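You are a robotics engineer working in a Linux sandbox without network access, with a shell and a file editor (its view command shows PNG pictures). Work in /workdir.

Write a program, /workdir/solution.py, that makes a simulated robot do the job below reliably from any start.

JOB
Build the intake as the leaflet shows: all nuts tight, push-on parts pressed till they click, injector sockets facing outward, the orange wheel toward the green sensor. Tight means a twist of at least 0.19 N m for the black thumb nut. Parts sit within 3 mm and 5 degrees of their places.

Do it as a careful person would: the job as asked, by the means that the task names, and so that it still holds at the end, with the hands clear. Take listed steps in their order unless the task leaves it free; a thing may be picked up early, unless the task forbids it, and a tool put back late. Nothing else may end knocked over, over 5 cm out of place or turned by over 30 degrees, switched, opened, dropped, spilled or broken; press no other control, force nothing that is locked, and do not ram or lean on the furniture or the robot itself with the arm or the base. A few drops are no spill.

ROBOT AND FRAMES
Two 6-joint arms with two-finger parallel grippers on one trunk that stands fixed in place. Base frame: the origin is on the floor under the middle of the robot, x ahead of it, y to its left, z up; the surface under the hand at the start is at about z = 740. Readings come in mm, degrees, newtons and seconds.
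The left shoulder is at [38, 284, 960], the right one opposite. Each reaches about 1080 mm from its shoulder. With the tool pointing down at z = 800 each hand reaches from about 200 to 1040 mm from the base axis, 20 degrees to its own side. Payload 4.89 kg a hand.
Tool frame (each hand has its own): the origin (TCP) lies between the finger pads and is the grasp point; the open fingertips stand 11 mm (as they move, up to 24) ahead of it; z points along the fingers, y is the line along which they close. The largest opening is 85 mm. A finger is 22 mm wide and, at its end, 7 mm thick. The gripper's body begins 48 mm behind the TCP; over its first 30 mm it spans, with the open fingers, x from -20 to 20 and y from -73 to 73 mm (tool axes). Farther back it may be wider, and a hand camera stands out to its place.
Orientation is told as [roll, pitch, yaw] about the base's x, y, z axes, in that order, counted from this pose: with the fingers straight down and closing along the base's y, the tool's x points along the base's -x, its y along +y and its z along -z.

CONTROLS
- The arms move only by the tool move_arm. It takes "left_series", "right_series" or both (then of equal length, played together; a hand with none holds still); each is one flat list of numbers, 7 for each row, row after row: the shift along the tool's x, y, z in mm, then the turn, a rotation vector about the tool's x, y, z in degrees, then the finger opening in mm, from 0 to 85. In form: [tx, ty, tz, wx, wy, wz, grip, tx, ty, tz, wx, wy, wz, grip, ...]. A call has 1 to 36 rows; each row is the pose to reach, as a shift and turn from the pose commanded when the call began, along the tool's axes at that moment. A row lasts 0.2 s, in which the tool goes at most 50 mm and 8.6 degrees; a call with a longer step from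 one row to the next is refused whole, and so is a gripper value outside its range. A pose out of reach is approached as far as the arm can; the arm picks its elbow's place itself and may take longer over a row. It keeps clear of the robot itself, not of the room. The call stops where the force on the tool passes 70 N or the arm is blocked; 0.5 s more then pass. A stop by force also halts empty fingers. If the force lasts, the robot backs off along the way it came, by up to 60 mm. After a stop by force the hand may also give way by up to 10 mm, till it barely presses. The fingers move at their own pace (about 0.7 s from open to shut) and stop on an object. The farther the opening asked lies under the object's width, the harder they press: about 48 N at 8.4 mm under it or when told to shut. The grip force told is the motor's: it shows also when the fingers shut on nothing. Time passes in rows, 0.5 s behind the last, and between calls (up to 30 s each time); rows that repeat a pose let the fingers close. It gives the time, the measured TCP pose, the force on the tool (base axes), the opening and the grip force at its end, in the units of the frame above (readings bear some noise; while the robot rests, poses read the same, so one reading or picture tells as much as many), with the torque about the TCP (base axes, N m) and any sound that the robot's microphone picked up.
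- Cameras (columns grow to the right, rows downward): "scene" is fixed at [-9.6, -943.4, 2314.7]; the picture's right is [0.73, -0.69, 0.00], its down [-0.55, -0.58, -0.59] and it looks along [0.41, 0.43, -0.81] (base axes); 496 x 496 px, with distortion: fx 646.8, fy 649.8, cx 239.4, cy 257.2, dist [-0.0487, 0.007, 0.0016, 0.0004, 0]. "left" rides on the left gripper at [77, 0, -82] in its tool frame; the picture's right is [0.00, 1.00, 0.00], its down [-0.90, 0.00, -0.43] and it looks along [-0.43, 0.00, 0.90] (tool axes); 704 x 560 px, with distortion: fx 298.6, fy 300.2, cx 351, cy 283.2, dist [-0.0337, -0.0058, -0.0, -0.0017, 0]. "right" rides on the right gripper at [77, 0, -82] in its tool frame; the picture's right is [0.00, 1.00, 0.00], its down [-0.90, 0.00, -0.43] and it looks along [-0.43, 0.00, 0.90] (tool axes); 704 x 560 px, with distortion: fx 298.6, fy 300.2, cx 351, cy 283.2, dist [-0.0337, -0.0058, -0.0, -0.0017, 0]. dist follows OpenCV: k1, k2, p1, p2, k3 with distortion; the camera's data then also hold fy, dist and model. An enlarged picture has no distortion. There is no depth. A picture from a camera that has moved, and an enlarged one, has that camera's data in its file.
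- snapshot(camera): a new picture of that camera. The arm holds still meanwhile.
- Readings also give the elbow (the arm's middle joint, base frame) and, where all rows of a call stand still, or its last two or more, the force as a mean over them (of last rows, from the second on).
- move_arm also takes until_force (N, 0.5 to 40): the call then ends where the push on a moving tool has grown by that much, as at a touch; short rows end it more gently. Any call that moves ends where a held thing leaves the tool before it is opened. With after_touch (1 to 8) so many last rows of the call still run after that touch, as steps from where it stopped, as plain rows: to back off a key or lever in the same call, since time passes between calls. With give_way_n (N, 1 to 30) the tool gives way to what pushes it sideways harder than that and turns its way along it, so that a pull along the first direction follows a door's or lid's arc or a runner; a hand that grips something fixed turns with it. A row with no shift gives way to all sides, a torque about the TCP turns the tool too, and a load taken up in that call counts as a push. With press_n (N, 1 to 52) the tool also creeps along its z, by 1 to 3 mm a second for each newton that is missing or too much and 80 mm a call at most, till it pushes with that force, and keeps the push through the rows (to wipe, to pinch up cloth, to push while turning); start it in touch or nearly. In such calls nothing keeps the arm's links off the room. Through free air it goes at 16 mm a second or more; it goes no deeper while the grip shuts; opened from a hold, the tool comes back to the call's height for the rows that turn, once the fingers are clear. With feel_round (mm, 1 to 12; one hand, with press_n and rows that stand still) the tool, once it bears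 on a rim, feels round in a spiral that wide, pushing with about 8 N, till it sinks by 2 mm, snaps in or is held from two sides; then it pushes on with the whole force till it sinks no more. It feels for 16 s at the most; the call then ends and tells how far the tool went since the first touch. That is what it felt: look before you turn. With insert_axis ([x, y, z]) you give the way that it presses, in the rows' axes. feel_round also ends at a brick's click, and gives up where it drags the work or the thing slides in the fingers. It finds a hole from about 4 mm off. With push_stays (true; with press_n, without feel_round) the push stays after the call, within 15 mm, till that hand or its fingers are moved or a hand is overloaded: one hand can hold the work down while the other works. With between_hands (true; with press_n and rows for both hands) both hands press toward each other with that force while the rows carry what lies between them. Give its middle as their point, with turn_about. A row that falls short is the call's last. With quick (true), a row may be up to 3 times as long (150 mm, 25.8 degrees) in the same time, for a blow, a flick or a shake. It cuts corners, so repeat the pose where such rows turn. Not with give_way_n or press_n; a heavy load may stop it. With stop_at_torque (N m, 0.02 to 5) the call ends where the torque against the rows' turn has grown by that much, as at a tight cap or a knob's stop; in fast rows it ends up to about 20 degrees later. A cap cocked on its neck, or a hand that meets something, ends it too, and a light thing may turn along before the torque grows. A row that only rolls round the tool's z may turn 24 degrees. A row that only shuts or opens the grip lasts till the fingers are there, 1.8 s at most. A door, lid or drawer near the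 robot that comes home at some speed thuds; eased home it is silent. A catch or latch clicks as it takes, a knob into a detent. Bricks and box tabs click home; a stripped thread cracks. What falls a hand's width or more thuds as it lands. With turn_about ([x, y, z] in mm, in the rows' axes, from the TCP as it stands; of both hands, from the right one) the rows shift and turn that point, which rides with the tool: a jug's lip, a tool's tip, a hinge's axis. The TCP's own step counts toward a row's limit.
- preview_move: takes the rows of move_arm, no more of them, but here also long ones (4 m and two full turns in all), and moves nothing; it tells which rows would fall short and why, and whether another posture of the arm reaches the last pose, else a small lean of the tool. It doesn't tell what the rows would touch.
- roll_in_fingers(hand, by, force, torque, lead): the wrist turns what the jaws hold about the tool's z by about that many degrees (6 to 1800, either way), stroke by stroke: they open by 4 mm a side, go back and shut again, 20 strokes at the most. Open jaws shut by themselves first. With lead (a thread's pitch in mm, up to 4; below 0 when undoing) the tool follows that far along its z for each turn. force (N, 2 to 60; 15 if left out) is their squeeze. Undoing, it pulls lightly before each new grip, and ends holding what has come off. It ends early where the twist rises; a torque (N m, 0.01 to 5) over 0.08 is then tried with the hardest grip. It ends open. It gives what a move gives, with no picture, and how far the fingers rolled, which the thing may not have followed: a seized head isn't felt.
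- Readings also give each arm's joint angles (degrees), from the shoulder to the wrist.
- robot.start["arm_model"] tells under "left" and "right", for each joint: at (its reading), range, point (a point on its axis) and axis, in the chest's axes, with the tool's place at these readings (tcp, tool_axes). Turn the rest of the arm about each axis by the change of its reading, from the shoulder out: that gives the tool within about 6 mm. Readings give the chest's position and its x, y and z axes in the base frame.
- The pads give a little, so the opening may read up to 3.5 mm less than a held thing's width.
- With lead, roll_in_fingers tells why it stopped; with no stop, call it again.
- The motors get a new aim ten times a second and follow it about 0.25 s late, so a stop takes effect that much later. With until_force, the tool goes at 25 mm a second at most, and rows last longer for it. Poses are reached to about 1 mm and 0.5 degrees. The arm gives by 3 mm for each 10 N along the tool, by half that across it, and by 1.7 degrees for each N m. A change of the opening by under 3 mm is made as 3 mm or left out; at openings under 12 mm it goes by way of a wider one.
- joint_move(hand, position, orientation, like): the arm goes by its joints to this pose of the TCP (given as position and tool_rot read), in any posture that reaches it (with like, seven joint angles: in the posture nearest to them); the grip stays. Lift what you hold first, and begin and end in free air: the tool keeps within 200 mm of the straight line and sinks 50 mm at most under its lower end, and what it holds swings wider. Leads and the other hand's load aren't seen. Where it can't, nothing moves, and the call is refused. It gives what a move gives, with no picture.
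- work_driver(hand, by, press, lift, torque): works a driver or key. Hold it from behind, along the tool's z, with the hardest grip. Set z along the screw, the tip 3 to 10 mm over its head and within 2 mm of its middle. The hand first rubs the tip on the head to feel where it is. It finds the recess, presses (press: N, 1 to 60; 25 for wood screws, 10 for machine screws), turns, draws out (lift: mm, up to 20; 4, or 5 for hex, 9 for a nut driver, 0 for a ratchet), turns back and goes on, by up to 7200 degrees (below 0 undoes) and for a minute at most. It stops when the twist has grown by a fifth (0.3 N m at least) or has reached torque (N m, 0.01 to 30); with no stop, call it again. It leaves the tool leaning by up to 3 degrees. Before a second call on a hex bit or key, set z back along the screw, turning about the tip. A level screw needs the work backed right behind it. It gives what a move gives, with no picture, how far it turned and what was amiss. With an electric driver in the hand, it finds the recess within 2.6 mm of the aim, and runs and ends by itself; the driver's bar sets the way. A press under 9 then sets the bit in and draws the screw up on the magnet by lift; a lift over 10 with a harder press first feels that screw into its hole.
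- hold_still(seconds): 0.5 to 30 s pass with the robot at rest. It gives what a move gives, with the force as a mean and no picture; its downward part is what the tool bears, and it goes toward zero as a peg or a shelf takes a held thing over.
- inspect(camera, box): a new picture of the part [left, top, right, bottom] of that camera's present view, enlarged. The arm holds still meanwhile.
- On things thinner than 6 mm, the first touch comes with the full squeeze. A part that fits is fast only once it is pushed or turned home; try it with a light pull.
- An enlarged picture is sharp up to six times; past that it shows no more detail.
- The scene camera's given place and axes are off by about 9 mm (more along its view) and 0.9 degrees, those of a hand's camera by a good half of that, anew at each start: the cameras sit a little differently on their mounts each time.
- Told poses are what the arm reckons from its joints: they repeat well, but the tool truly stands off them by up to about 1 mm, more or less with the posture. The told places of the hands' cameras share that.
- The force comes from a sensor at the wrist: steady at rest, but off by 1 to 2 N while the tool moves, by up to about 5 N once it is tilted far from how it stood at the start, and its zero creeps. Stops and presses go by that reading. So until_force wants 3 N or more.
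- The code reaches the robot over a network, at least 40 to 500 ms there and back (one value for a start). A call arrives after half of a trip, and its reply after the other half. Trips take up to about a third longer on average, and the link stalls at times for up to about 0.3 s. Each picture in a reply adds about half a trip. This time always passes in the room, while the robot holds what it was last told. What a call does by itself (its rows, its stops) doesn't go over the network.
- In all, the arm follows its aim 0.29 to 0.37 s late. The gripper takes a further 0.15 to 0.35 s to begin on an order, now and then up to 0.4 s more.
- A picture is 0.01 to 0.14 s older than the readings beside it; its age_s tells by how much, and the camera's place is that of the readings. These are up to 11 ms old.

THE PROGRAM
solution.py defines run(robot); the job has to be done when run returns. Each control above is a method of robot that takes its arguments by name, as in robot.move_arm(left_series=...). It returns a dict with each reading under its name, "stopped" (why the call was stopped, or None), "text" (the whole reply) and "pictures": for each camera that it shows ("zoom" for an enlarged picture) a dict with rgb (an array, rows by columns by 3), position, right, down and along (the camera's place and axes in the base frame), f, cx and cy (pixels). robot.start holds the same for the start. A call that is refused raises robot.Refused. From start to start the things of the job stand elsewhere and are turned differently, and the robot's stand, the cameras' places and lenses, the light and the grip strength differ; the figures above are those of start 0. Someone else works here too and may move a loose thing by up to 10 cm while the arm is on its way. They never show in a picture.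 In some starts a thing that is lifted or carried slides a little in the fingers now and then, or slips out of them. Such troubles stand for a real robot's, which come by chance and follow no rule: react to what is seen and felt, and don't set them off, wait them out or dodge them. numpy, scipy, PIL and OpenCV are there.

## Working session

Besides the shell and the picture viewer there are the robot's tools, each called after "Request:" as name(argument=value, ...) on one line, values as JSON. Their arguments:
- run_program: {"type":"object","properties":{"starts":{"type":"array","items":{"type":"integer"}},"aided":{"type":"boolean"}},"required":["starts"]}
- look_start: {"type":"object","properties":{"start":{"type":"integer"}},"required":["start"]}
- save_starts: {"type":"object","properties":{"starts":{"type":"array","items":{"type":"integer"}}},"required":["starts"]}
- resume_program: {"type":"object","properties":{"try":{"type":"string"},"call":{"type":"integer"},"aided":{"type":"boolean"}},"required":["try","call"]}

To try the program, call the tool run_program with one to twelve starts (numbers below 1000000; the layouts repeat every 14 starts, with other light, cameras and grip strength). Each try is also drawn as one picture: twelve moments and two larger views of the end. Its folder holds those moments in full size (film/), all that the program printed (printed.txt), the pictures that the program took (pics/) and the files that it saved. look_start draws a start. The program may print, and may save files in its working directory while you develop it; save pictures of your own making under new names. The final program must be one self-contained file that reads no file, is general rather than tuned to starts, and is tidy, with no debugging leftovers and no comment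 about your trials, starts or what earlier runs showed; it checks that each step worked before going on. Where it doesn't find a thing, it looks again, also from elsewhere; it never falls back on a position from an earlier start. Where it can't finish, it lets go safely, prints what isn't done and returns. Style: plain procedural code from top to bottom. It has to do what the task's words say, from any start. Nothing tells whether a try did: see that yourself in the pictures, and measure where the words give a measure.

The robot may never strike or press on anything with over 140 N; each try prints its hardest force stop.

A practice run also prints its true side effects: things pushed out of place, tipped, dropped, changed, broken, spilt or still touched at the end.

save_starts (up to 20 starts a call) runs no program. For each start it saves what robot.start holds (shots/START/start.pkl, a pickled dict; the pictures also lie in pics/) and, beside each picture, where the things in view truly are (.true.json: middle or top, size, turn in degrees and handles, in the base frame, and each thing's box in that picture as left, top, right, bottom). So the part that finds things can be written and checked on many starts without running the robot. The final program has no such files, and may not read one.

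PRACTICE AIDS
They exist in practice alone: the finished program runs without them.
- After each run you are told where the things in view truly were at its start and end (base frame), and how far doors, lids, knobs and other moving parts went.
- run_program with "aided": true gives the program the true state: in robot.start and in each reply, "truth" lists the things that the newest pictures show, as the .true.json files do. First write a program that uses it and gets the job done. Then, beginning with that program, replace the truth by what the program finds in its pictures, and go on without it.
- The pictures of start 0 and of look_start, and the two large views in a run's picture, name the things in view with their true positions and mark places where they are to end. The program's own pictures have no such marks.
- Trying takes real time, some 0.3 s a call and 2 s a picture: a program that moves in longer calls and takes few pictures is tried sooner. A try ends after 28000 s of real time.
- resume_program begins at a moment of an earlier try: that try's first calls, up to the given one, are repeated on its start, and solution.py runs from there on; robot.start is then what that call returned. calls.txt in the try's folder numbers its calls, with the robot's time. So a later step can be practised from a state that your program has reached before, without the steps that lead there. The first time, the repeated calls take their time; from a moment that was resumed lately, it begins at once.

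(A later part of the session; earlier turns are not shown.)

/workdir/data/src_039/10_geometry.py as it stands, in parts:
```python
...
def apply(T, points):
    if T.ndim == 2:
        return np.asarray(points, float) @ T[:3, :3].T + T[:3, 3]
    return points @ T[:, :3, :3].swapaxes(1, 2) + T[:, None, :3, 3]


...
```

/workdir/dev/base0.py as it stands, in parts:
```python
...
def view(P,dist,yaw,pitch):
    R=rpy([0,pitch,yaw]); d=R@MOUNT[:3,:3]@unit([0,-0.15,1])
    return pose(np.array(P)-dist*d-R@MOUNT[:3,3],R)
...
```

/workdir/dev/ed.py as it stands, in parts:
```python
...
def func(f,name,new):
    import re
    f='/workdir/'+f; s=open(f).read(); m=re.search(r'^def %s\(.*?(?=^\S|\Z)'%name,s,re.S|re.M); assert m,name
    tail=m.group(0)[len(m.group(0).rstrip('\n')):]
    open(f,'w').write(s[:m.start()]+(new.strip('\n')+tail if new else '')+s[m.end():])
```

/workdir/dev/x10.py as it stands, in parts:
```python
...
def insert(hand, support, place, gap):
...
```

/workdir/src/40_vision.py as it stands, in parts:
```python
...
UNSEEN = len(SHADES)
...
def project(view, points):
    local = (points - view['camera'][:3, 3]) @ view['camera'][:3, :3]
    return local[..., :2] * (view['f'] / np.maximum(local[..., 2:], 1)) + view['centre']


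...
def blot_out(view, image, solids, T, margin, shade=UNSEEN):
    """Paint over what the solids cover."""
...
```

```bash
cd /workdir && cat src/55_looking.py src/70_job.py
```

```text
# ---------------------------------------------------------------- looking around

def travel(hand, goal):
    rows = plan_way(hand, goal)
    if rows is None:
        raise Trouble(f'the {hand["name"]} arm has no free way')
    glide(hand, rows)


def park(hand):
    goal = pose([440, 560 * hand['side'], TABLE + 330], DOWN)
    if norm((goal - hand['aim'])[:3, 3]) > 20:
        travel(hand, goal)


def take_view(hand, point=None, radius=0):
    """A picture from a hand's camera: all of it, or enlarged round a point."""
    if point is None:
        picture = world['robot'].snapshot(camera=hand['name'])['pictures'][hand['name']]
    else:
        lens, (x, y, z) = hand['lens'], apply(inv(hand['tool'] @ hand['mount']), point)
        size = np.array(lens['rgb'].shape[1::-1])
        half = size / size[1] * np.clip(lens['f'] * radius / max(z, 1), size[1] / 12, size[1] / 2)
        middle = np.clip(lens['f'] * np.array([x, y]) / max(z, 1) + [lens['cx'], lens['cy']], half, size - half)
        box = [int(v) for v in (*(middle - half), *(middle + half))]
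        picture = world['robot'].inspect(camera=hand['name'], box=box)['pictures']['zoom']
    view, second = make_view(picture, hand), other(hand)
    view['grippers'] = [(gripper_pieces(round(min(85, hand['opening']))), view['tool']),
                        (gripper_pieces(round(min(85, second['opening']))) + WRIST_PIECES, second['tool'])]
    return view


def calibrate(hand):
    """Find the camera's true place on the hand, at a narrow and at a wide opening of the fingers."""
    for _ in range(3):
        hand['mount'], qualities = CAMERA, []
        for opening, give, count in ((20, 4.5, 20000), (85, 0.4, 0)):
            set_grip(hand, opening)
            view = take_view(hand, apply(hand['tool'], 5 * Z), 50)
            hand['mount'], quality = camera_mount(dict(view, grippers=[]), min(85, hand['opening']), give, count)
            qualities.append(quality)
        if min(qualities) > 0.62:
            break
        move_straight(hand, shifted(hand['aim'], 40 * X))


def go_and_see(hands, points, distance, near=None, earlier=()):
    """Bring a camera to where it has the points in plain sight, and give its hand.

    If it can, it stays `near` a tool pose, or looks from another side than the `earlier` views did.
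    """
    middle = points.mean(0)
    turns = pairs(np.concatenate([[np.eye(4)], pairs(spins(45), turn([[20, 0, 0], [35, 0, 0]]))]), spins(30) @ pose(R=DOWN))
    rays = apply(CAMERA, distance * unit([[0, 0, 1], [0, -0.4, 1]]))
    poses = pose(middle) @ pairs(turns, pose(-rays))
    sights = (poses @ CAMERA)[:, :3, 3] - middle
    cost = 3 + ((angle(sights, Z) - 55 * bool(earlier)) / 25) ** 2 + (lean(poses) / 30) ** 2
    for view in earlier:
        cost += 10 * (angle(sights, view['camera'][:3, 3] - middle) < 45)
    if near is not None:
        close = np.array([shifted(near @ pose(-back * Z), up * Z) for back in (55, 85) for up in (10, 40)])
        cost = np.r_[np.arange(4) / 4, cost + norm(rotvec(inv(near) @ poses), axis=1) / 60]
        poses = np.concatenate([close, poses])
    heights, tall = (widened(height_map(others()), margin) for margin in (12, ARM_MARGIN))
    choices = []
    for hand in hands:
        costs = cost + stance_cost(hand, poses, 0)
        free = [i for i in np.argsort(costs)[:150] if costs[i] < np.inf and arm_is_clear(hand, poses[i], tall)
                and clear_of(heights, apply(poses[i], hand_points(round(hand['grip']))), 8).all()]
        for i in free[:25]:
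            eye = (poses[i] @ CAMERA)[:3, 3]
            covered = np.any([hidden(model(t['kind'])['solids'], apply(inv(t['pose']), points), apply(inv(t['pose']), eye))
                              for t in others() if norm(centre_of(t) - middle) > 8] + [points[:, 2] < 0], axis=0)
            choices.append((costs[i] + 15 * covered.mean(), hand, poses[i]))
    for _, hand, T in sorted(choices, key=lambda choice: choice[0])[:8]:
        park(other(hand))
        rows = plan_way(hand, T)
        if rows:
            glide(hand, rows)
            return hand
    return None


def overview():
    """Pictures of the whole table from above."""
    views = []
    for hand in world['hands']:
        park(other(hand))
        set_grip(hand, 85)
        for x, y in ((520, 130), (780, 130), (800, 480), (520, 480)):
            travel(hand, pose([x, y * hand['side'], TABLE + 310], DOWN))
            views.append(take_view(hand))
    return views


def views_of(places, distance=230):
    views = []
    for place in places:
        hand = go_and_see(world['hands'], place + np.array([[0, -40, 0], [0, 0, 0], [0, 40, 0]]), distance)
        views += [take_view(hand)] if hand else []
    return views


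def missing(kind):
    return KIT[kind] - sum(thing['kind'] == kind for thing in world['things'])


def add_things(kinds, views, rests=slice(None)):
    """Search the views for the things of these kinds that are still missing."""
    for kind in filter(missing, kinds):
        for merit, _, T in search(kind, views, others(), model(kind)['rests'][rests], 3 * missing(kind) + 2):
            if missing(kind) and merit > LEAST_MERIT.get(kind, 0.8) and overlap(kind, T, others()) < 5:
                if not any(same_pose(kind, T, t['pose'], 16, 181) for t in world['things'] if t['kind'] == kind):
                    world['things'].append(dict(kind=kind, pose=T, loose=kind != 'base', tries=0))


def thing_of(kind):
    return next((thing for thing in world['things'] if thing['kind'] == kind), None)


def survey():
    """Find the table and all that lies on it; what the base hides is seen from behind it."""
    views = overview()
    world['table'] = find_table(views)
    add_things(list(KIT)[:5], views, slice(1))
    base = thing_of('base')
    if not base:
        raise Trouble('the base is not to be seen')
    views += views_of(apply(base['pose'], [[65, y, 5] for y in (140, 0, -140)]))
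    base['pose'] = fit_resting('base', base['pose'], nearest_views(views, 'base', base['pose'], 4), others(base), 3)[0]
    leaflet = thing_of('leaflet')
    if leaflet:
        leaflet['pose'] = fit_leaflet(leaflet['pose'], views)
    for kind in KIT:
        add_things([kind], views, slice({'injector': 6, 'grey sensor': 2}.get(kind, 1)))
    add_things(KIT, views)
    for kind in filter(missing, KIT):
        check_doubtful(kind, search(kind, views, others(), model(kind)['rests'], 5))


def check_doubtful(kind, found):
    """Have a close look at what might be a missing thing."""
    for merit, _, T in found[:3]:
        if missing(kind) and merit > 0.4:
            thing = dict(kind=kind, pose=T, loose=True, tries=0)
            world['things'].append(thing)
            if not examine(thing):
                remove(thing)


def look_round(lost, reach):
    """Look from two sides round the place where a thing was last, on the table and on other things."""
    kind, place, views = lost['kind'], np.r_[centre_of(lost)[:2], TABLE + 20], []
    wanted, distance = missing(kind), 160 + 0.6 * reach + 1.2 * model(kind)['radius']
    for _ in range(2):
        hand = go_and_see(world['hands'], place + 60 * np.array([X, Y, -X, -Y]), distance, earlier=views)
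        if hand:
            set_grip(hand, 85)
            views.append(take_view(hand))
    add_things([kind], views)
    if missing(kind) == wanted and views:
        found = best_first(search_near(lost, views, others(), reach + 20) + search_perched(lost, views, others(), reach))
        check_doubtful(kind, [item for k, item in enumerate(found)
                              if not any(same_pose(kind, item[2], T, 20, 181) for _, _, T in found[:k])])


def look_for(kind):
    """Search again for a missing thing: where it was last, all over the table, then closer and from other sides."""
    (x0, y0), (x1, y1) = world['table']
    wanted, in_vain = missing(kind), world['searches in vain'].get(kind, 0)
    if kind in world['lost']:
        look_round(world['lost'][kind], 130 + 80 * in_vain)
    for x in (None, x0 + 480, x0 + 290, x0 + 100):
        if missing(kind) == wanted:
            views = views_of([np.array([x, y, TABLE]) for y in np.linspace(y0 + 150, y1 - 150, 5)], 280) if x else overview()
            add_things([kind], views)
    world['searches in vain'][kind] = in_vain + 1 if missing(kind) == wanted else 0


def look_for_missing():
    for kind in KIT:
        while missing(kind) and world['searches in vain'].get(kind, 0) < 2:
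            look_for(kind)


def remove(thing):
    world['things'] = [t for t in world['things'] if t is not thing]


def lose(thing):
    remove(thing)
    world['lost'][thing['kind']] = thing


def is_gone(thing, view):
    """Whether a view shows clearly that a thing is no longer at its place on the table."""
    image = unexplained(view, others(thing))
    seen = np.mean(lookup(view, image, apply(thing['pose'], model(thing['kind'])['spots'])) != UNSEEN)
    poses = shifted(thing['pose'], np.array(list(itertools.product((-3, 0, 3), (-3, 0, 3), (0,)))))
    return (seen > 0.8 and norm(centre_of(thing) - view['camera'][:3, 3]) < 380
            and colour_scores(thing['kind'], poses, [view], [image]).max() < 0.05)


def note_changes(view, skipped=None):
    """Follow the loose things that have been moved."""
    for thing in others(skipped):
        if thing['loose'] and thing['kind'] != 'leaflet' and is_gone(thing, view):
            found = search_near(thing, [view], others(thing), 130)
            if found and found[0][0] > LEAST_MERIT.get(thing['kind'], 0.8):
                thing['pose'] = found[0][2]
            else:
                lose(thing)


def examine(thing, leg=None):
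    """Go and measure a loose thing from close by, from more sides while in doubt. Tells whether it was found."""
    kind, m, views, looks = thing['kind'], model(thing['kind']), [], 0
    hand, near = (leg['hand'], thing['pose'] @ leg['hold']) if leg else (None, None)
    for _ in range(6):
        before, target = centre_of(thing), (apply(thing['pose'], m['spots'][:30]), 150 + m['radius'] / 2, near, views)
        hand = hand and go_and_see([hand], *target) or go_and_see(world['hands'], *target)
        if not hand:
            break
        wide, near, looks = take_view(hand), None, looks + 1
        note_changes(wide, thing)
        known, perched = others(thing), not at_rest(kind, thing['pose'])
        views += [take_view(hand, before, m['radius'] + 22), wide][:1 + (perched or m['radius'] > 60)]
        found = search_near(thing, views, known, 18)
        if perched or not found or found[0][1] < GOOD_FIT:
            moved = [item for item in search_near(thing, [wide], known, 130) if not same_pose(kind, item[2], thing['pose'], 20, 181)]
            found = best_first(found + moved + (search_perched(thing, views, known, 25) if perched or looks > 1 else []))
        if found and found[0][0] > LEAST_MERIT.get(kind, 0.8):
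            merit, quality, thing['pose'] = found[0]
            rival = max([0] + [other_merit for other_merit, _, T in found if not same_pose(kind, T, thing['pose'], 5, 20)])
            perched = not at_rest(kind, thing['pose'])
            if norm(centre_of(thing) - before) > 20:
                views, looks = [wide] * perched, 0
            elif quality > GOOD_FIT and merit > rival + 0.15 and looks > perched or looks >= 3:
                thing['pose'] = (fit_perched if perched else fit_resting)(kind, thing['pose'], views, known, 1)[0]
                return True
        elif looks >= 2:
            break
    return False
# ---------------------------------------------------------------- the job

# The leaflet's steps: the part, the thing that carries it, and its place there.
STEPS = ([('injector', 'base', (BOSS_X, y, 16)) for y in ROW] + [('rail', 'base', (BOSS_X, 0, 60))]
         + [('nut', 'base', (x, y, 87)) for x, y in RAIL_STUDS]
         + [(colour + ' trumpet', 'base', (0, y, 38.5)) for colour, y in zip(('silver', 'blue', 'blue', 'silver'), ROW)]
         + [('cover', 'base', (0, 0, 62))] + [('nut', 'base', (x, y, 66)) for x, y in COVER_STUDS]
         + [('grey sensor', 'cover', (0, 82, 45)), ('green sensor', 'cover', (0, -82, 45)),
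            ('restrictor', 'cover', (0, 0, 48)), ('throttle', 'cover', (0, 0, 100.3)), ('filter', 'cover', (0, 0, 126.6))])
# The lids, and the parts that they go over.
BENEATH = {'rail': ['injector'], 'cover': ['blue trumpet', 'silver trumpet']}


def route_for(thing, seats, rough=False):
    """The first leg of a part's route: by the usual holds unless told otherwise, with the hand as upright as can be."""
    upright, leaning = (1, 8) if thing['kind'] == 'nut' else (17, 32)
    ways = [(leaning, True)] * rough + [(upright, False), (leaning, False), (leaning, True)]
    return next(filter(None, (plan_route(thing, seats, *way) for way in ways)), None)


def choose(kind, seats):
    """A loose part of a kind, and the first leg of its route if there is one. One that lies on other things goes first."""
    choices = []
    for thing in world['things']:
        if thing['kind'] == kind and thing['loose']:
            leg = route_for(thing, seats)
            cost = leg['cost'] + 10 * (not leg['last']) if leg else 100
            choices.append((cost + 5 * thing['tries'] + 50 * at_rest(kind, thing['pose']), thing, leg))
    if not choices:
        raise Trouble(f'no {kind} is to be seen')
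    return min(choices, key=lambda choice: choice[0])[1:]


def move_aside(thing):
    """Lay a part at a free spot by whatever hold there is. Tells whether there was one."""
    kind, P, maps = thing['kind'], thing['pose'], room_maps(height_map(others(thing)))
    leg = cheapest(pick for hand in world['hands'] for choice in (holds(kind), rough_holds(hand, kind, P))
                   for pick in picks(hand, choice, P, maps))
    if leg:
        come_over(thing, leg)
        pick_up(thing, leg)
        lay_aside(leg['hand'])
    return bool(leg)


def work_free(thing):
    """Help a part that has no route: lay it aside, or take away a loose part that hems it in, or drag it."""
    if thing['tries'] % 2 or not move_aside(thing):
        neighbours = [t for t in others(thing) if t['loose'] and t['kind'] in PINCHES
                      and norm(apply(t['pose'], model(t['kind'])['spots']) - centre_of(thing), axis=1).min() < 70]
        if not any(examine(t) and move_aside(t) for t in neighbours):
            drag(thing)


def fetch(kind, seats):
    """Take a part in hand in a way that suits its seat, but leave a nut that is on its stud already.

    Gives the part and the leg that leads to the seat.
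    """
    thing, leg = choose(kind, seats)
    thing['tries'] += 1
    for stop in range(5):
        if leg:
            set_grip(leg['hand'], leg['width'] + 2 * leg['pick_room'][0])
        if not examine(thing, leg):
            lose(thing)
            raise Trouble(f'the {kind} is not where it seemed to be')
        leg = route_for(thing, seats, rough=stop == 0 and thing['tries'] % 3 == 0)
        if not leg:
            if thing['tries'] > 1:
                work_free(thing)
            break
        come_over(thing, leg)
        if kind == 'nut' and same_pose(kind, thing['pose'], shifted(seats[0], 4 * Z), 7, 10):
            return thing, dict(leg, goal=seats[0])
        pick_up(thing, leg)
        if 'second' in leg:
            hand_over(leg['hand'], leg['second'])
        if leg['last']:
            return thing, leg.get('second', leg)
        put_down(leg['hand'], leg['goal'], leg['room'][0])
        leg = route_for(thing, seats)
    raise Trouble(f'the {kind} cannot be taken from where it lies')


def do_step(kind, carrier, at):
    support = thing_of(carrier)
    seats = support['pose'] @ pose(at) @ spins(15 if kind in ROUND else 180 if kind == 'grey sensor' else 360)
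    thing, leg = fetch(kind, seats)
    hand, seat = leg['hand'], leg['goal']
    if hand['held']:
        seat = insert(hand, support, inv(support['pose']) @ seat, leg['room'][0])
    if kind == 'nut':
        tighten(hand, thing, seat)
    if not is_seated(thing, seat, hand):
        raise Trouble(f'the {kind} does not sit right')
    thing.update(loose=False, step=(kind, carrier, at))


def check_beneath(lid):
    """Look whether the parts that a lid will hide still sit in their places. If it lies on them, it is taken off first."""
    if at_rest(lid['kind'], lid['pose']) or examine(lid) and move_aside(lid):
        for thing in others():
            if thing['kind'] in BENEATH[lid['kind']] and not thing['loose'] and thing['tries'] < 4:
                if not is_seated(thing, thing['pose']):
                    thing.update(loose=True, step=None)


def steps_left():
    return [step for step in STEPS if not any(thing.get('step') == step for thing in world['things'])]


def do_next_step():
    look_for_missing()
    part = thing_of(steps_left()[0][0])
    if part and part['kind'] in BENEATH and (world['lost'] or part['tries']):
        check_beneath(part)
    do_step(*steps_left()[0])


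def keep_trying(action, *arguments):
    """Do something, starting afresh after trouble. Tells whether it got done."""
    for _ in range(12):
        try:
            recover()
            action(*arguments)
            return True
        except (Trouble, world['robot'].Refused, ValueError, IndexError) as trouble:
            print('Trouble:', trouble)
    return False


def get_ready():
    for hand in world['hands']:
        calibrate(hand)
    survey()


def clear_hands():
    for hand in world['hands']:
        park(hand)


def set_up(robot):
    world.update({'robot': robot, 'things': [], 'lost': {}, 'searches in vain': {}, 'bad spots': [], 'clicks': 0,
                  'wood': np.log([200, 165, 115], dtype=np.float32)})
    world['hands'] = [dict(name=name, side=side, shoulder=np.array([60, 420 * side, 960]), mount=CAMERA, held=None, grip=85,
                           unreached=[], lens=robot.start['pictures'][name]) for name, side in (('left', 1), ('right', -1))]
    take_readings(robot.start)
    for hand in world['hands']:
        hand.update({'aim': hand['tool'], 'told mount': inv(hand['tool']) @ told_camera(hand['lens'])})


def run(robot):
    cv2.setNumThreads(1)
    set_up(robot)
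    if keep_trying(get_ready):
        for _ in range(2 * len(STEPS)):
            if not steps_left() or not keep_trying(do_next_step):
                break
    keep_trying(clear_hands)
    print('Not done: ' + ', '.join(step[0] for step in steps_left()) if steps_left() else 'The intake is built.')
```

```bash
cd /workdir && cat src/60_handling.py; cat dev/t_st2.py dev/t_perch2.py dev/t_cov2.py dev/x10.py
```

```text
# ---------------------------------------------------------------- handling the parts

# The push-on parts: the height of their top, and the opening at which the fingertips bear on it.
PUSH_ON = {'injector': (52, 0), 'grey sensor': (25, 0), 'green sensor': (26, 0), 'restrictor': (62, 30),
           'throttle': (36.2, 30), 'filter': (54, 24)}
# Parts may touch from this height over their seats on, and are jammed if they stay higher than that.
ENTRY, JAMMED = 12, 3.3
NUT_TORQUE, OVER_NUT = 0.3, 32
NUDGES = [(0, 0), (0, 0), (1.2, 0), (-1.2, 0), (0, 1.2), (0, -1.2), (2.4, 0), (-2.4, 0)]


def held_pose(hand):
    return hand['tool'] @ hand['hold']


def grasp(hand, thing, T, width):
    """Come down on a part with the open fingers and shut them on it; gently on the soft filter."""
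    start, soft = hand['aim'], thing['kind'] == 'filter'
    if feel_down(hand, T, 8) < 2:
        opening, error = hand['grip'], inv(hand['tool']) @ T
        set_grip(hand, width - 9 if soft else 0)
        felt = np.clip(width - 1, hand['opening'], hand['opening'] + 4 * soft)
        if abs(felt + 1 - width) < 4 and hand['squeeze'] > 8:
            hold = pose(error[:3, 3] * [1, 0, 1], rot(rotvec(error) * Y)) @ inv(T) @ thing['pose']
            hand.update(held=thing, hold=hold, width=felt, warned=False)
            thing['hand'] = hand['name']
            return
        set_grip(hand, opening)
    move_straight(hand, start)
    raise Trouble(f'the fingers missed the {thing["kind"]}')


def come_over(thing, leg):
    """Bring the open fingers over a part, and have a last look at it."""
    hand, m = leg['hand'], model(thing['kind'])
    park(other(hand))
    set_grip(hand, leg['width'] + 2 * leg['pick_room'][0])
    travel(hand, backed_off(thing['pose'] @ leg['hold'], 22))
    view = take_view(hand, centre_of(thing), m['radius'] + 15)
    found, quality = fit_edges(m, thing['pose'], [view], (2, 2, 0.1, 0.05, 0.05, 0.5), others(thing), count=900)
    if quality > 0.35:
        thing['pose'] = found
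    elif thing['tries'] < 4 and len(visible_edges(m, thing['pose'], view, others(thing))) > 50:
        raise Trouble(f'the {thing["kind"]} is no longer at its place')


def pick_up(thing, leg):
    T = thing['pose'] @ leg['hold']
    grasp(leg['hand'], thing, T, leg['width'])
    move_straight(leg['hand'], backed_off(T, 25), 12)


def let_go(hand, gap):
    """Open the fingers and lift them off the part."""
    thing, hand['held'] = hand['held'], None
    thing.update(pose=held_pose(hand), hand=None)
    set_grip(hand, hand['width'] + 1 + 2 * gap)
    move_straight(hand, backed_off(hand['aim'], 28), 12)


def look_at_held(hand):
    """Measure how the part lies in the fingers; it may have slid or swung between the pads. Gives the picture."""
    kind = hand['held']['kind']
    view = take_view(hand, apply(held_pose(hand), model(kind)['centre'] * 0.6), model(kind)['radius'] + 18)
    pivot = apply(inv(hand['hold']), (fingertip(hand['width']) - 5) * Z)
    T, quality = fit_likely(kind, view['tool'] @ hand['hold'], view, (0.6, 0.25, 0.6, 0.3, 1), (1.5, 0.3, 5, 0.5, 7),
                            axes=view['tool'][:3, :3], centre=pivot)
    if quality > 0.25:
        hand['hold'] = inv(view['tool']) @ T
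    return view


def put_down(hand, goal, gap):
    """Set the held part on the table. After a touch at the wrong height it is tried once more, elsewhere."""
    thing = hand['held']
    travel(hand, shifted(goal, 45 * Z) @ inv(hand['hold']))
    note_changes(take_view(hand))
    look_at_held(hand)
    T = goal @ inv(hand['hold'])
    move_straight(hand, shifted(T, 40 * Z))
    if abs(feel_down(hand, shifted(T, -8 * Z), 4) - 8) > 5 and not hand['warned']:
        hand['warned'] = True
        world['bad spots'].append(goal[:3, 3])
        move_straight(hand, shifted(T, 45 * Z), 12)
        raise Trouble('the table was not felt where it should be')
    let_go(hand, gap)
    thing.update(pose=on_the_table(thing['kind'], thing['pose']), stops=[goal, *thing.get('stops', [])[:3]])


def drag(thing):
    """Press the shut fingertips on a part that no hold suits, and drag it to a better place."""
    plan = plan_drag(thing)
    if plan:
        hand, T, way = plan
        park(other(hand))
        set_grip(hand, 0)
        travel(hand, shifted(T, 20 * Z))
        if feel_to(hand, shifted(T, -4 * Z), 4):
            pressed = shifted(hand['aim'], -2 * Z)
            send(hand, [pressed, *line(pressed, shifted(pressed, way), 5)])
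            thing['pose'] = shifted(thing['pose'], way)
        move_straight(hand, shifted(hand['aim'], 25 * Z), 12)


def hand_over(giver, leg):
    """Pass the held part to the other hand."""
    taker, thing = leg['hand'], giver['held']
    m = model(thing['kind'])
    place = meeting(giver, inv(giver['hold']), leg['hold'])
    if place is None:
        raise Trouble('the hands cannot meet')
    travel(giver, place @ inv(giver['hold']))
    look_at_held(giver)
    set_grip(taker, leg['width'] + 11)
    travel(taker, held_pose(giver) @ leg['hold'] @ pose(-110 * Z))
    move_straight(taker, held_pose(giver) @ leg['hold'] @ pose(-38 * Z))
    view = take_view(taker, apply(held_pose(giver), m['centre']), m['radius'] + 15)
    thing['pose'], quality = fit_edges(m, held_pose(giver), [view], (1.2, 1.2, 0.8, 1, 1, 3), (), taker['tool'][:3, :3], 3000)
    T = thing['pose'] @ leg['hold']
    try:
        move_straight(taker, T @ pose(-30 * Z))
        grasp(taker, thing, T, leg['width'])
    except Trouble:
        move_straight(taker, T @ pose(-110 * Z))
        raise
    giver['held'] = None
    set_grip(giver, giver['width'] + 10)
    move_straight(giver, giver['aim'] @ pose(-110 * Z))
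    park(giver)


def line_up(hand, support, place, first):
    """Bring the held part over its place on the support, by sight. Gives the seat's pose as this arm finds it."""
    thing, seat = hand['held'], support['pose'] @ place
    m, above = dict(model(support['kind']), centre=place[:3, 3]), (ENTRY + 7) * Z
    for again in range(3):
        T = shifted(seat, above) @ inv(hand['hold'])
        if not in_range(joints_for(hand, T)) or lean(T) > 35:
            raise Trouble(f'the {thing["kind"]} has swung too far in the fingers')
        (travel if first and not again else move_straight)(hand, T)
        views = [look_at_held(hand), take_view(hand)]
        known = others(support) + [dict(thing, pose=views[0]['tool'] @ hand['hold'])]
        found, quality = fit_edges(m, support['pose'], views[::-1], (0.7, 0.7, 0.35, 0.3, 0.3, 0.3), known, count=300)
        seat = (found if quality > 0.2 else support['pose']) @ place
        if quality > GOOD_FIT:
            support['pose'] = between(support['pose'], found, 0.3)
        if same_pose(thing['kind'], shifted(seat, above), held_pose(hand), 3, 3):
            break
    return seat


def press(hand, home, force, give=2.5, jammed=JAMMED):
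    """Push the tool down to `home`, yielding sideways, till it clicks, jams, slides or bears the force."""
    move_straight(hand, shifted(home, (ENTRY + 2) * Z))
    rest, world['clicks'] = hand['force'], 0
    feel_to(hand, shifted(home, -2 * Z), 4)
    for _ in range(40):
        push, height = hand['force'] - rest, (hand['tool'] - home)[2, 3]
        if world['clicks'] or height < -give or push[2] > (force if height < jammed else min(force, 22)):
            break
        step = np.r_[np.clip(0.13 * push[:2], -1, 1), -2.5 if push[2] < 20 else -1.6]
        if send(hand, [shifted(hand['aim'], step)] * 2):
            break
    send(hand, line(hand['aim'], shifted(hand['tool'], -0.5 * Z), 6))


def nearest_hold(hand, thing, seat, choice, most_lean):
    """Of some holds on a seated part, the one that the hand can take most upright and with little turning; None if none."""
    options = [dict(hand=hand, hold=G, width=width, cost=cost + lean(G) / 3 + norm(rotvec(inv(hand['aim']) @ seat @ G)) / 30)
               for G, width, cost in choice if lean(G) < most_lean]
    leg = carry(options, seat[None], room_maps(height_map(others(thing))), most_lean)
    return leg and leg['hold']


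def press_on_top(hand, thing, seat):
    """Press a part that the fingers could not push home with the fingertips from above."""
    height, opening = PUSH_ON[thing['kind']]
    poses = pinch(height, opening, ANY_SPIN, (0, -7.5, 7.5, -15, 15), (0,))[0][0]
    hold = nearest_hold(hand, thing, seat, [(G, opening, 0) for G in poses], 17)
    if hold is not None:
        home = seat @ hold
        move_straight(hand, shifted(home if (hand['aim'] - home)[2, 3] > 10 else hand['aim'], 25 * Z))
        set_grip(hand, opening)
        press(hand, home, 60, 9, 2 * JAMMED)
        move_straight(hand, shifted(hand['aim'], 22 * Z), 12)
        set_grip(hand, hand['width'] + 10)


def about_nut(hand, T, degrees):
    """A tool pose turned clockwise about the axis of the held nut."""
    axis = pose((T @ hand['hold'])[:3, 3])
    return axis @ turn(np.multiply.outer(degrees, -Z)) @ inv(axis) @ T


def start_thread(hand, home):
    """Set the nut on its stud and give it a first turn under a light push. Tells whether it then holds."""
    angles, over = np.arange(5, 171, 5), shifted(home, ENTRY * Z)
    back, ahead = (5 * np.cumprod(in_range(joints_for(hand, about_nut(hand, over, way * angles)))).sum() for way in (-1, 1))
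    back = np.clip(110 - ahead, 0, back)
    move_straight(hand, about_nut(hand, over, -back))
    feel_to(hand, shifted(about_nut(hand, home, -back), -2 * Z), 4)
    angles = np.linspace(0, back + ahead, 23)
    send(hand, shifted(about_nut(hand, hand['aim'], angles), -np.outer(1.5 + angles / 360, Z)))
    turned = hand['aim']
    caught = feel_to(hand, shifted(turned, 7 * Z), 7)
    if caught:
        send(hand, line(hand['aim'], shifted(turned, 1.5 * Z)))
    return caught


def roll_tight(hand):
    """Roll the nut between the fingers till the twist stops it, and lift them off. Tells whether it came tight."""
    for _ in range(5):
        reply = take_readings(world['robot'].roll_in_fingers(hand=hand['name'], by=1080, lead=1.0, torque=NUT_TORQUE))
        hand.update(aim=hand['tool'], grip=hand['opening'])
        if reply['stopped']:
            break
    set_grip(hand, max(hand['grip'], OVER_NUT))
    move_straight(hand, shifted(hand['aim'], 28 * Z), 12)
    return 'torque asked' in (reply['stopped'] or '')


def tighten(hand, thing, seat):
    """Stand the hand squarely over a nut that is on its stud, and run it down. The strokes need a bent elbow."""
    set_grip(hand, OVER_NUT)
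    for least_elbow in (16, 20, 0, 0):
        thing['pose'] = pose(thing['pose'][:3, 3], seat[:3, :3])
        low = shifted(thing['pose'], (seat - thing['pose'])[2, 3] * Z)
        bent = joints_for(hand, low @ holds('nut')[0])[:, 2] > least_elbow
        hold = nearest_hold(hand, thing, low, itertools.compress(zip(*holds('nut')), bent), 8)
        if hold is not None:
            move_straight(hand, thing['pose'] @ hold, 8)
            if roll_tight(hand):
                thing['pose'] = seat
                return
            view = take_view(hand, centre_of(thing), 35)
            thing['pose'], quality = fit_likely('nut', thing['pose'], view, (0.5, 0.5, 1.5, 0.5, 0.5), (1, 1, 3, 2, 2), others(thing))
            if quality < 0.4:
                break
    raise Trouble('the nut did not come tight')


def insert(hand, support, place, gap):
    """Put the held part in its place and press it home, or start a nut on its stud. Gives the seat's pose."""
    thing = hand['held']
    kind = thing['kind']
    for attempt, nudge in enumerate(NUDGES):
        seat = line_up(hand, support, place, attempt == 0)
        home = seat @ inv(hand['hold'])
        home = shifted(home, home[:3, :2] @ nudge * [1, 1, 0])
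        if kind == 'nut':
            if start_thread(hand, home):
                hand['held'] = None
                thing.update(pose=held_pose(hand), hand=None)
                return seat
        else:
            press(hand, home, 42 if kind in PUSH_ON else 14)
            if kind in PUSH_ON and not world['clicks']:
                look_at_held(hand)
            if world['clicks'] or (held_pose(hand) - seat)[2, 3] < JAMMED:
                let_go(hand, gap)
                if kind in PUSH_ON and not world['clicks']:
                    press_on_top(hand, thing, seat)
                    if not world['clicks']:
                        raise Trouble(f'the {kind} did not click')
                return seat
        move_straight(hand, shifted(hand['aim'], 12 * Z), 4)
    raise Trouble(f'the {kind} does not go in')


def is_seated(thing, seat, hand=None):
    """Look whether a part sits in its place, first from where the given hand is; from other sides too if it seems not to."""
    kind, m, views = thing['kind'], model(thing['kind']), []
    for eye in (hand, None, None):
        eye = eye or go_and_see(world['hands'], apply(seat, m['spots'][:30]), 150 + m['radius'] / 2, earlier=views)
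        if not eye:
            break
        views.append(take_view(eye, apply(seat, m['centre']), m['radius'] + 18))
        found, quality = fit_likely(kind, seat, views[-1], (0.5, 0.5, 0.7, 0.5, 0.5), (0.7, 0.7, 3, 2, 2), others(thing))
        if quality > 0.4:
            thing['pose'] = found
            if same_pose(kind, found, seat, 3.3, 4.5):
                thing['pose'] = shifted(found, (seat - found)[2, 3] * Z) if kind == 'cover' else seat
                return True
    return False


def lay_aside(hand):
    """Put the held part down at a free spot, as it rests or else as it hangs in the upright hand."""
    kind, heights = hand['held']['kind'], height_map(others())
    maps = room_maps(heights)
    hanging = pose(R=DOWN) @ hand['hold']
    lowest = min(apply(hanging, model(kind)['corners'])[:, 2].min(), -fingertip(hand['width']) - 3)
    fallback = [with_room(kind, pose(spot - lowest * Z) @ spins(30) @ hanging, maps[0]) for spot, _ in free_spots(heights, 6)]
    for goals in itertools.chain(resting_goals(kind, heights), fallback):
        T = goals @ inv(hand['hold'])
        cost = stance_cost(hand, T) + np.where(lean(T) < 63, lean(T) / 30, np.inf)
        for i in np.argsort(cost)[:4]:
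            if cost[i] < np.inf and room_at(hand, T[i], hand['width'], maps):
                return put_down(hand, goals[i], 5)
    raise Trouble(f'there is no room for the {kind}')


def recover():
    """After trouble: give up parts that have slipped out, and put down those still held."""
    for hand in world['hands']:
        hand['aim'] = hand['tool']
        if has_lost(hand):
            thing, hand['held'] = hand['held'], None
            thing.update(pose=held_pose(hand), hand=None)
            lose(thing)
            set_grip(hand, 40)
    for hand in world['hands']:
        if hand['held']:
            park(other(hand))
            lay_aside(hand)
exec(open('/workdir/dev/sv.py').read().split("if __name__")[0])
if len(sys.argv)>1: exec(open(sys.argv[1]).read())
V,F=stream('044_start83'); TT=pickle.load(open('/workdir/data/st44.pkl','rb')); kind='silver trumpet'; c=apply(TT,model(kind)['centre'])
thing=[t for t in V[592]['things'] if t['kind']==kind and t['loose']][0]
for ids,reach in (([593],25),([593,592],25),([593,596],25),([593,592,596,595],25),([593,592,596,595,599,598],25),([611,615],130)):
    views=[getview(V,i) for i in ids]; known=[t for t in others() if not (t['kind']==kind and t['loose'])]; out=[]; t0=time.process_time()
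    for rep in range(3):
        r=search_perched(thing,views,known,reach)
        out.append(' '.join('%.2f(%.2f)d%.0f/%.0f'%(m,q,norm(apply(T,model(kind)['centre'])-c),angle(T[:3,2],Z)) for m,q,T in r[:2]))
    print(ids,' | '.join(out),round((time.process_time()-t0)/3,1),'true col %.2f'%colour_scores(kind,TT[None],views,[discounted(v,known) for v in views])[0],flush=True)
exec(open('/workdir/dev/sv.py').read().split("if __name__")[0])
if len(sys.argv)>1: exec(open(sys.argv[1]).read())
V,F=stream('020_start29')
def true_centre(i,name,near):
    c=[t for t in V[i]['truth']['things'] if NAMES.get(t['name'])==name] if isinstance(V[i]['truth'],dict) else [t for t in V[i]['truth'] if NAMES.get(t['name'])==name]
    return min((np.array(t['centre']) for t in c),key=lambda p:norm(p-near)) if c else None
cases=[('blue trumpet',[510,512],130,(720,-212,899)),('blue trumpet',[515,518],25,(800,-225,819)),('blue trumpet',[526,529],25,(800,-215,810)),('blue trumpet',[538,541,545],25,(795,-216,816)),('blue trumpet',[550,553],25,(793,-212,823)),
 ('injector',[98,100],130,(702,-311,853)),('injector',[103,107],25,(699,-263,757)),('injector',[209,212],25,(673,-197,753)),('injector',[194,196],130,(695,-186,853)),('filter',[1319,1321],130,(836,-590,834))]
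TR={'filter':(751,-542,767)}
for kind,ids,reach,at in cases:
    views=[getview(V,i) for i in ids]; at=np.array(at,float)
    known=[t for t in views[-1]['things'] if not t.get('hand') and not (t['kind']==kind and t['loose'] and norm(centre_of(t)-at)<25)]
    thing=dict(kind=kind,pose=pose(at-model(kind)['centre'])); c=TR.get(kind) or true_centre(ids[0],kind,at*[1,1,0]+[0,0,770])
    out=[]; t0=time.process_time()
    for rep in range(2):
        r=search_perched(thing,views,known,reach)
        out.append(' '.join('%.2f(%.2f)d%.0f/%.0f'%(m,q,norm(apply(T,model(kind)['centre'])-c),angle(T[:3,2],Z)) for m,q,T in r[:2]))
    print(kind,ids,c,' | '.join(out),round((time.process_time()-t0)/2,1),flush=True)
exec(open('/workdir/dev/sv.py').read().split("if __name__")[0])
def show(r,c): return ' '.join('%.2f(%.2f)d%.0f/%.0f' % (x[0], x[1], norm(apply(x[2], model('cover')['centre'])-c), angle(x[2][:3, 2], Z)) for x in r[:4])
R='043_start83'
cases=[(R,[396,398],130,(813,-66,904),(866,-70,831)),(R,[513,517],130,(839,-82,905),(826,-103,822)),(R,[783,786],130,(869,-72,885),(857,-67,831)),(R,[798,802,801],25,(857,-68,831),(857,-67,831)),(R,[790,789],25,(857,-68,831),(857,-67,831)),
('037_start83',[455,458],130,(857,-70,925),(825,-96,858)),('038_start83',[394,396],130,(810,-79,906),(806,-85,865)),('038_start83',[426,428],130,(834,-72,900),(824,-85,837)),('038_start83',[530,533],130,(843,-74,886),(860,-63,830))]
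S={r:stream(r)[0] for r in {c[0] for c in cases}}
if sys.argv[1]=='false':
    V=S[R]; ids=[i for i in V if V[i]['f']<320 and V[i]['stack'][-1:]==['examine'] and (444<i<470 or 575<i<590)]; print(ids)
    cases=[(R,ids[k:k+2],r,(858,-70,870),(858,-70,831)) for k in range(len(ids)-1) for r in (25,130)]
for run,ids,reach,at,c in cases:
    views=[getview(S[run],i) for i in ids]; base=thing_of('base'); known=[t for t in others() if t['kind']!='cover' or sys.argv[1]=='false']
    lost=dict(kind='cover',pose=pose(np.array(at)-model('cover')['centre'],base['pose'][:3,:3]))
    t0=time.process_time(); print(ids,show(search_perched(lost,views,known,reach),c),'%.1fs'%((time.process_time()-t0)),flush=True)
# experiment: let each part fall once near its seat, as a real slip on the way in would
_LIMIT = 7000
_rng = np.random.default_rng(); _ins = insert; _dropped = {}
def insert(hand, support, place, gap):
    b = thing_of('base')['pose'][:3, 3]; thing = hand['held']; kind = thing['kind']; step = steps_left()[0]
    if _dropped.get(step, 0) < _DROPS.get(kind, 0):
        H = widened(height_map(others()), 12); seat = support['pose'] @ place
        pts = np.vstack([hand_points(60), apply(hand['hold'], model(kind)['skin'][::10])])
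        for _ in range(60):
            T = seat @ inv(hand['hold']); T = between(T, hand['aim'], _rng.uniform(0, 0.2)); T = shifted(T, _rng.normal(0, 12, 3)) @ turn(_rng.normal(0, 4, 3))
            P = apply(T, pts); T = shifted(T, ((np.maximum(height_at(H, P), TABLE + 10) - P[:, 2]).max() + _rng.uniform(0, 20)) * Z)
            rows = on_table(T[:3, 3], 90) and stance_cost(hand, T) < 9 and plan_way(hand, T)
            if rows:
                _dropped[step] = _dropped.get(step, 0) + 1; glide(hand, rows); _log('DROP', kind, (T @ hand['hold'])[:3, 3] - b)
                set_grip(hand, hand['width'] + 20)
                raise Trouble('not lost?')
    return _ins(hand, support, place, gap)
_keep2 = keep_trying
def keep_trying(action, *a):
    ok = _keep2(action, *a)
    if not ok and action is do_next_step and steps_left()[0][0] != 'cover':
        STEPS.remove(steps_left()[0]); return True
    return ok
_DROPS = {'injector': 0, 'nut': 1, 'silver trumpet': 2, 'blue trumpet': 1, 'grey sensor': 2, 'green sensor': 1, 'restrictor': 1, 'throttle': 2, 'filter': 1}
```

```bash
cd /workdir && cp -r src data/src_045 && python - <<'P'
import sys; sys.path.insert(0,'dev')
from ed import *
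func('src/40_vision.py','blot_out','''def blot_out(view, image, solids, T, margin, shade=UNSEEN):
    """Paint over what the solids cover, as far as they lie in front of the camera."""
    for piece in solids:
        points = apply(T, np.vstack(piece['rings']))
        depth = (points - view['camera'][:3, 3]) @ view['camera'][:3, 2] - 10
        front = depth > 0
        if front.any():
            share = depth[front, None] / (depth[front, None] - depth[~front])
            cuts = points[front, None] + share[..., None] * (points[~front] - points[front, None])
            hull = cv2.convexHull(project(view, np.vstack([points[front], *cuts])).round().astype(np.int32))
            cv2.fillConvexPoly(image, hull, shade)
            cv2.polylines(image, [hull], True, shade, 2 * margin + 1)
''')
P
sed -n 45,66p src/40_vision.py; (time python dev/t_st2.py) > /tmp/a.txt 2>&1 & (cd /workdir; time python dev/t_perch2.py) > /tmp/b.txt 2>&1; wait; cat /tmp/a.txt /tmp/b.txt
```

```text
def inside(view, pixels, margin=0):
    return ((pixels >= margin) & (pixels < np.subtract(view['rgb'].shape[1::-1], margin))).all(-1)


def lookup(view, image, points):
    """The values of an image with an UNSEEN border at the pixels of the points."""
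    pixels = project(view, points) + 0.5
    rows, columns = (np.clip(pixels[..., 1 - k], 0, image.shape[k] - 1).astype(int) for k in (0, 1))
    return image[rows, columns]


def blot_out(view, image, solids, T, margin, shade=UNSEEN):
    """Paint over what the solids cover, as far as they lie in front of the camera."""
    for piece in solids:
        points = apply(T, np.vstack(piece['rings']))
        depth = (points - view['camera'][:3, 3]) @ view['camera'][:3, 2] - 10
        front = depth > 0
        if front.any():
            share = depth[front, None] / (depth[front, None] - depth[~front])
            cuts = points[front, None] + share[..., None] * (points[~front] - points[front, None])
            hull = cv2.convexHull(project(view, np.vstack([points[front], *cuts])).round().astype(np.int32))
[593] 1.28(0.67)d0/75 0.90(0.51)d32/64 | 1.31(0.66)d0/75 1.03(0.45)d12/78 | 0.75(0.31)d20/106 0.67(0.33)d18/132 4.6 true col 0.74
[593, 592] 1.24(0.60)d0/75 0.68(0.30)d11/86 | 1.22(0.60)d0/75 0.86(0.37)d21/66 | 0.91(0.44)d16/73 0.74(0.32)d16/128 7.1 true col 0.75
[593, 596] 1.25(0.64)d0/75 1.22(0.64)d0/75 | 1.32(0.64)d0/75 0.77(0.46)d83/95 | 1.26(0.63)d0/75 1.25(0.64)d0/75 7.8 true col 0.72
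[593, 592, 596, 595] 1.31(0.61)d0/75 0.47(0.32)d15/144 | 1.26(0.61)d0/75 0.56(0.29)d2/105 | 1.26(0.60)d0/75 1.26(0.61)d0/75 11.2 true col 0.72
[593, 592, 596, 595, 599, 598] 1.28(0.59)d0/75 1.25(0.59)d0/75 | 1.23(0.59)d0/74 0.60(0.35)d33/104 | 1.27(0.59)d0/74 1.25(0.60)d0/74 12.0 true col 0.73
[611, 615] 0.60(0.35)d99/90 0.51(0.32)d93/11 | 0.64(0.43)d109/169 0.61(0.31)d117/22 | 0.65(0.38)d104/10 0.63(0.38)d98/169 7.1 true col 0.40

real	2m34.818s
user	2m30.246s
sys	0m0.435s
blue trumpet [510, 512] [ 800. -210.  802.] 0.99(0.60)d1/47 0.98(0.62)d1/47 | 0.97(0.61)d1/47 0.63(0.37)d13/52 6.1
blue trumpet [515, 518] [ 800. -210.  802.] 1.26(0.70)d1/47 1.26(0.71)d1/47 | 1.28(0.71)d1/47 1.23(0.71)d1/47 7.2
blue trumpet [526, 529] [ 800. -210.  802.] 1.41(0.67)d1/47 1.31(0.68)d1/47 | 1.31(0.67)d1/47 1.19(0.61)d2/47 7.5
blue trumpet [538, 541, 545] [ 800. -210.  802.] 1.40(0.62)d1/47 1.35(0.61)d1/47 | 1.36(0.61)d1/47 1.36(0.61)d1/47 10.8
blue trumpet [550, 553] [ 800. -210.  802.] 1.33(0.64)d1/47 1.31(0.64)d1/47 | 1.39(0.65)d1/47 1.35(0.64)d1/47 7.3
injector [98, 100] [ 705. -259.  758.] 1.09(0.56)d1/90 1.09(0.56)d1/90 | 1.09(0.56)d1/90 1.09(0.56)d1/90 7.7
injector [103, 107] [ 705. -259.  758.] 1.39(0.70)d1/90 1.38(0.71)d1/90 | 1.36(0.71)d1/90 1.24(0.69)d1/90 7.9
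injector [209, 212] [ 675. -196.  754.] 1.44(0.87)d0/88 1.43(0.86)d0/88 | 1.44(0.87)d0/88 1.29(0.82)d5/88 7.5
injector [194, 196] [ 675. -196.  754.] 1.01(0.54)d3/89 1.00(0.52)d4/83 | 1.08(0.58)d0/89 1.02(0.54)d3/89 7.0
filter [1319, 1321] (751, -542, 767) 1.34(0.52)d1/177 1.31(0.50)d1/179 | 1.35(0.50)d1/179 1.34(0.52)d0/176 7.3

real	2m38.827s
user	2m33.135s
sys	0m0.478s
```

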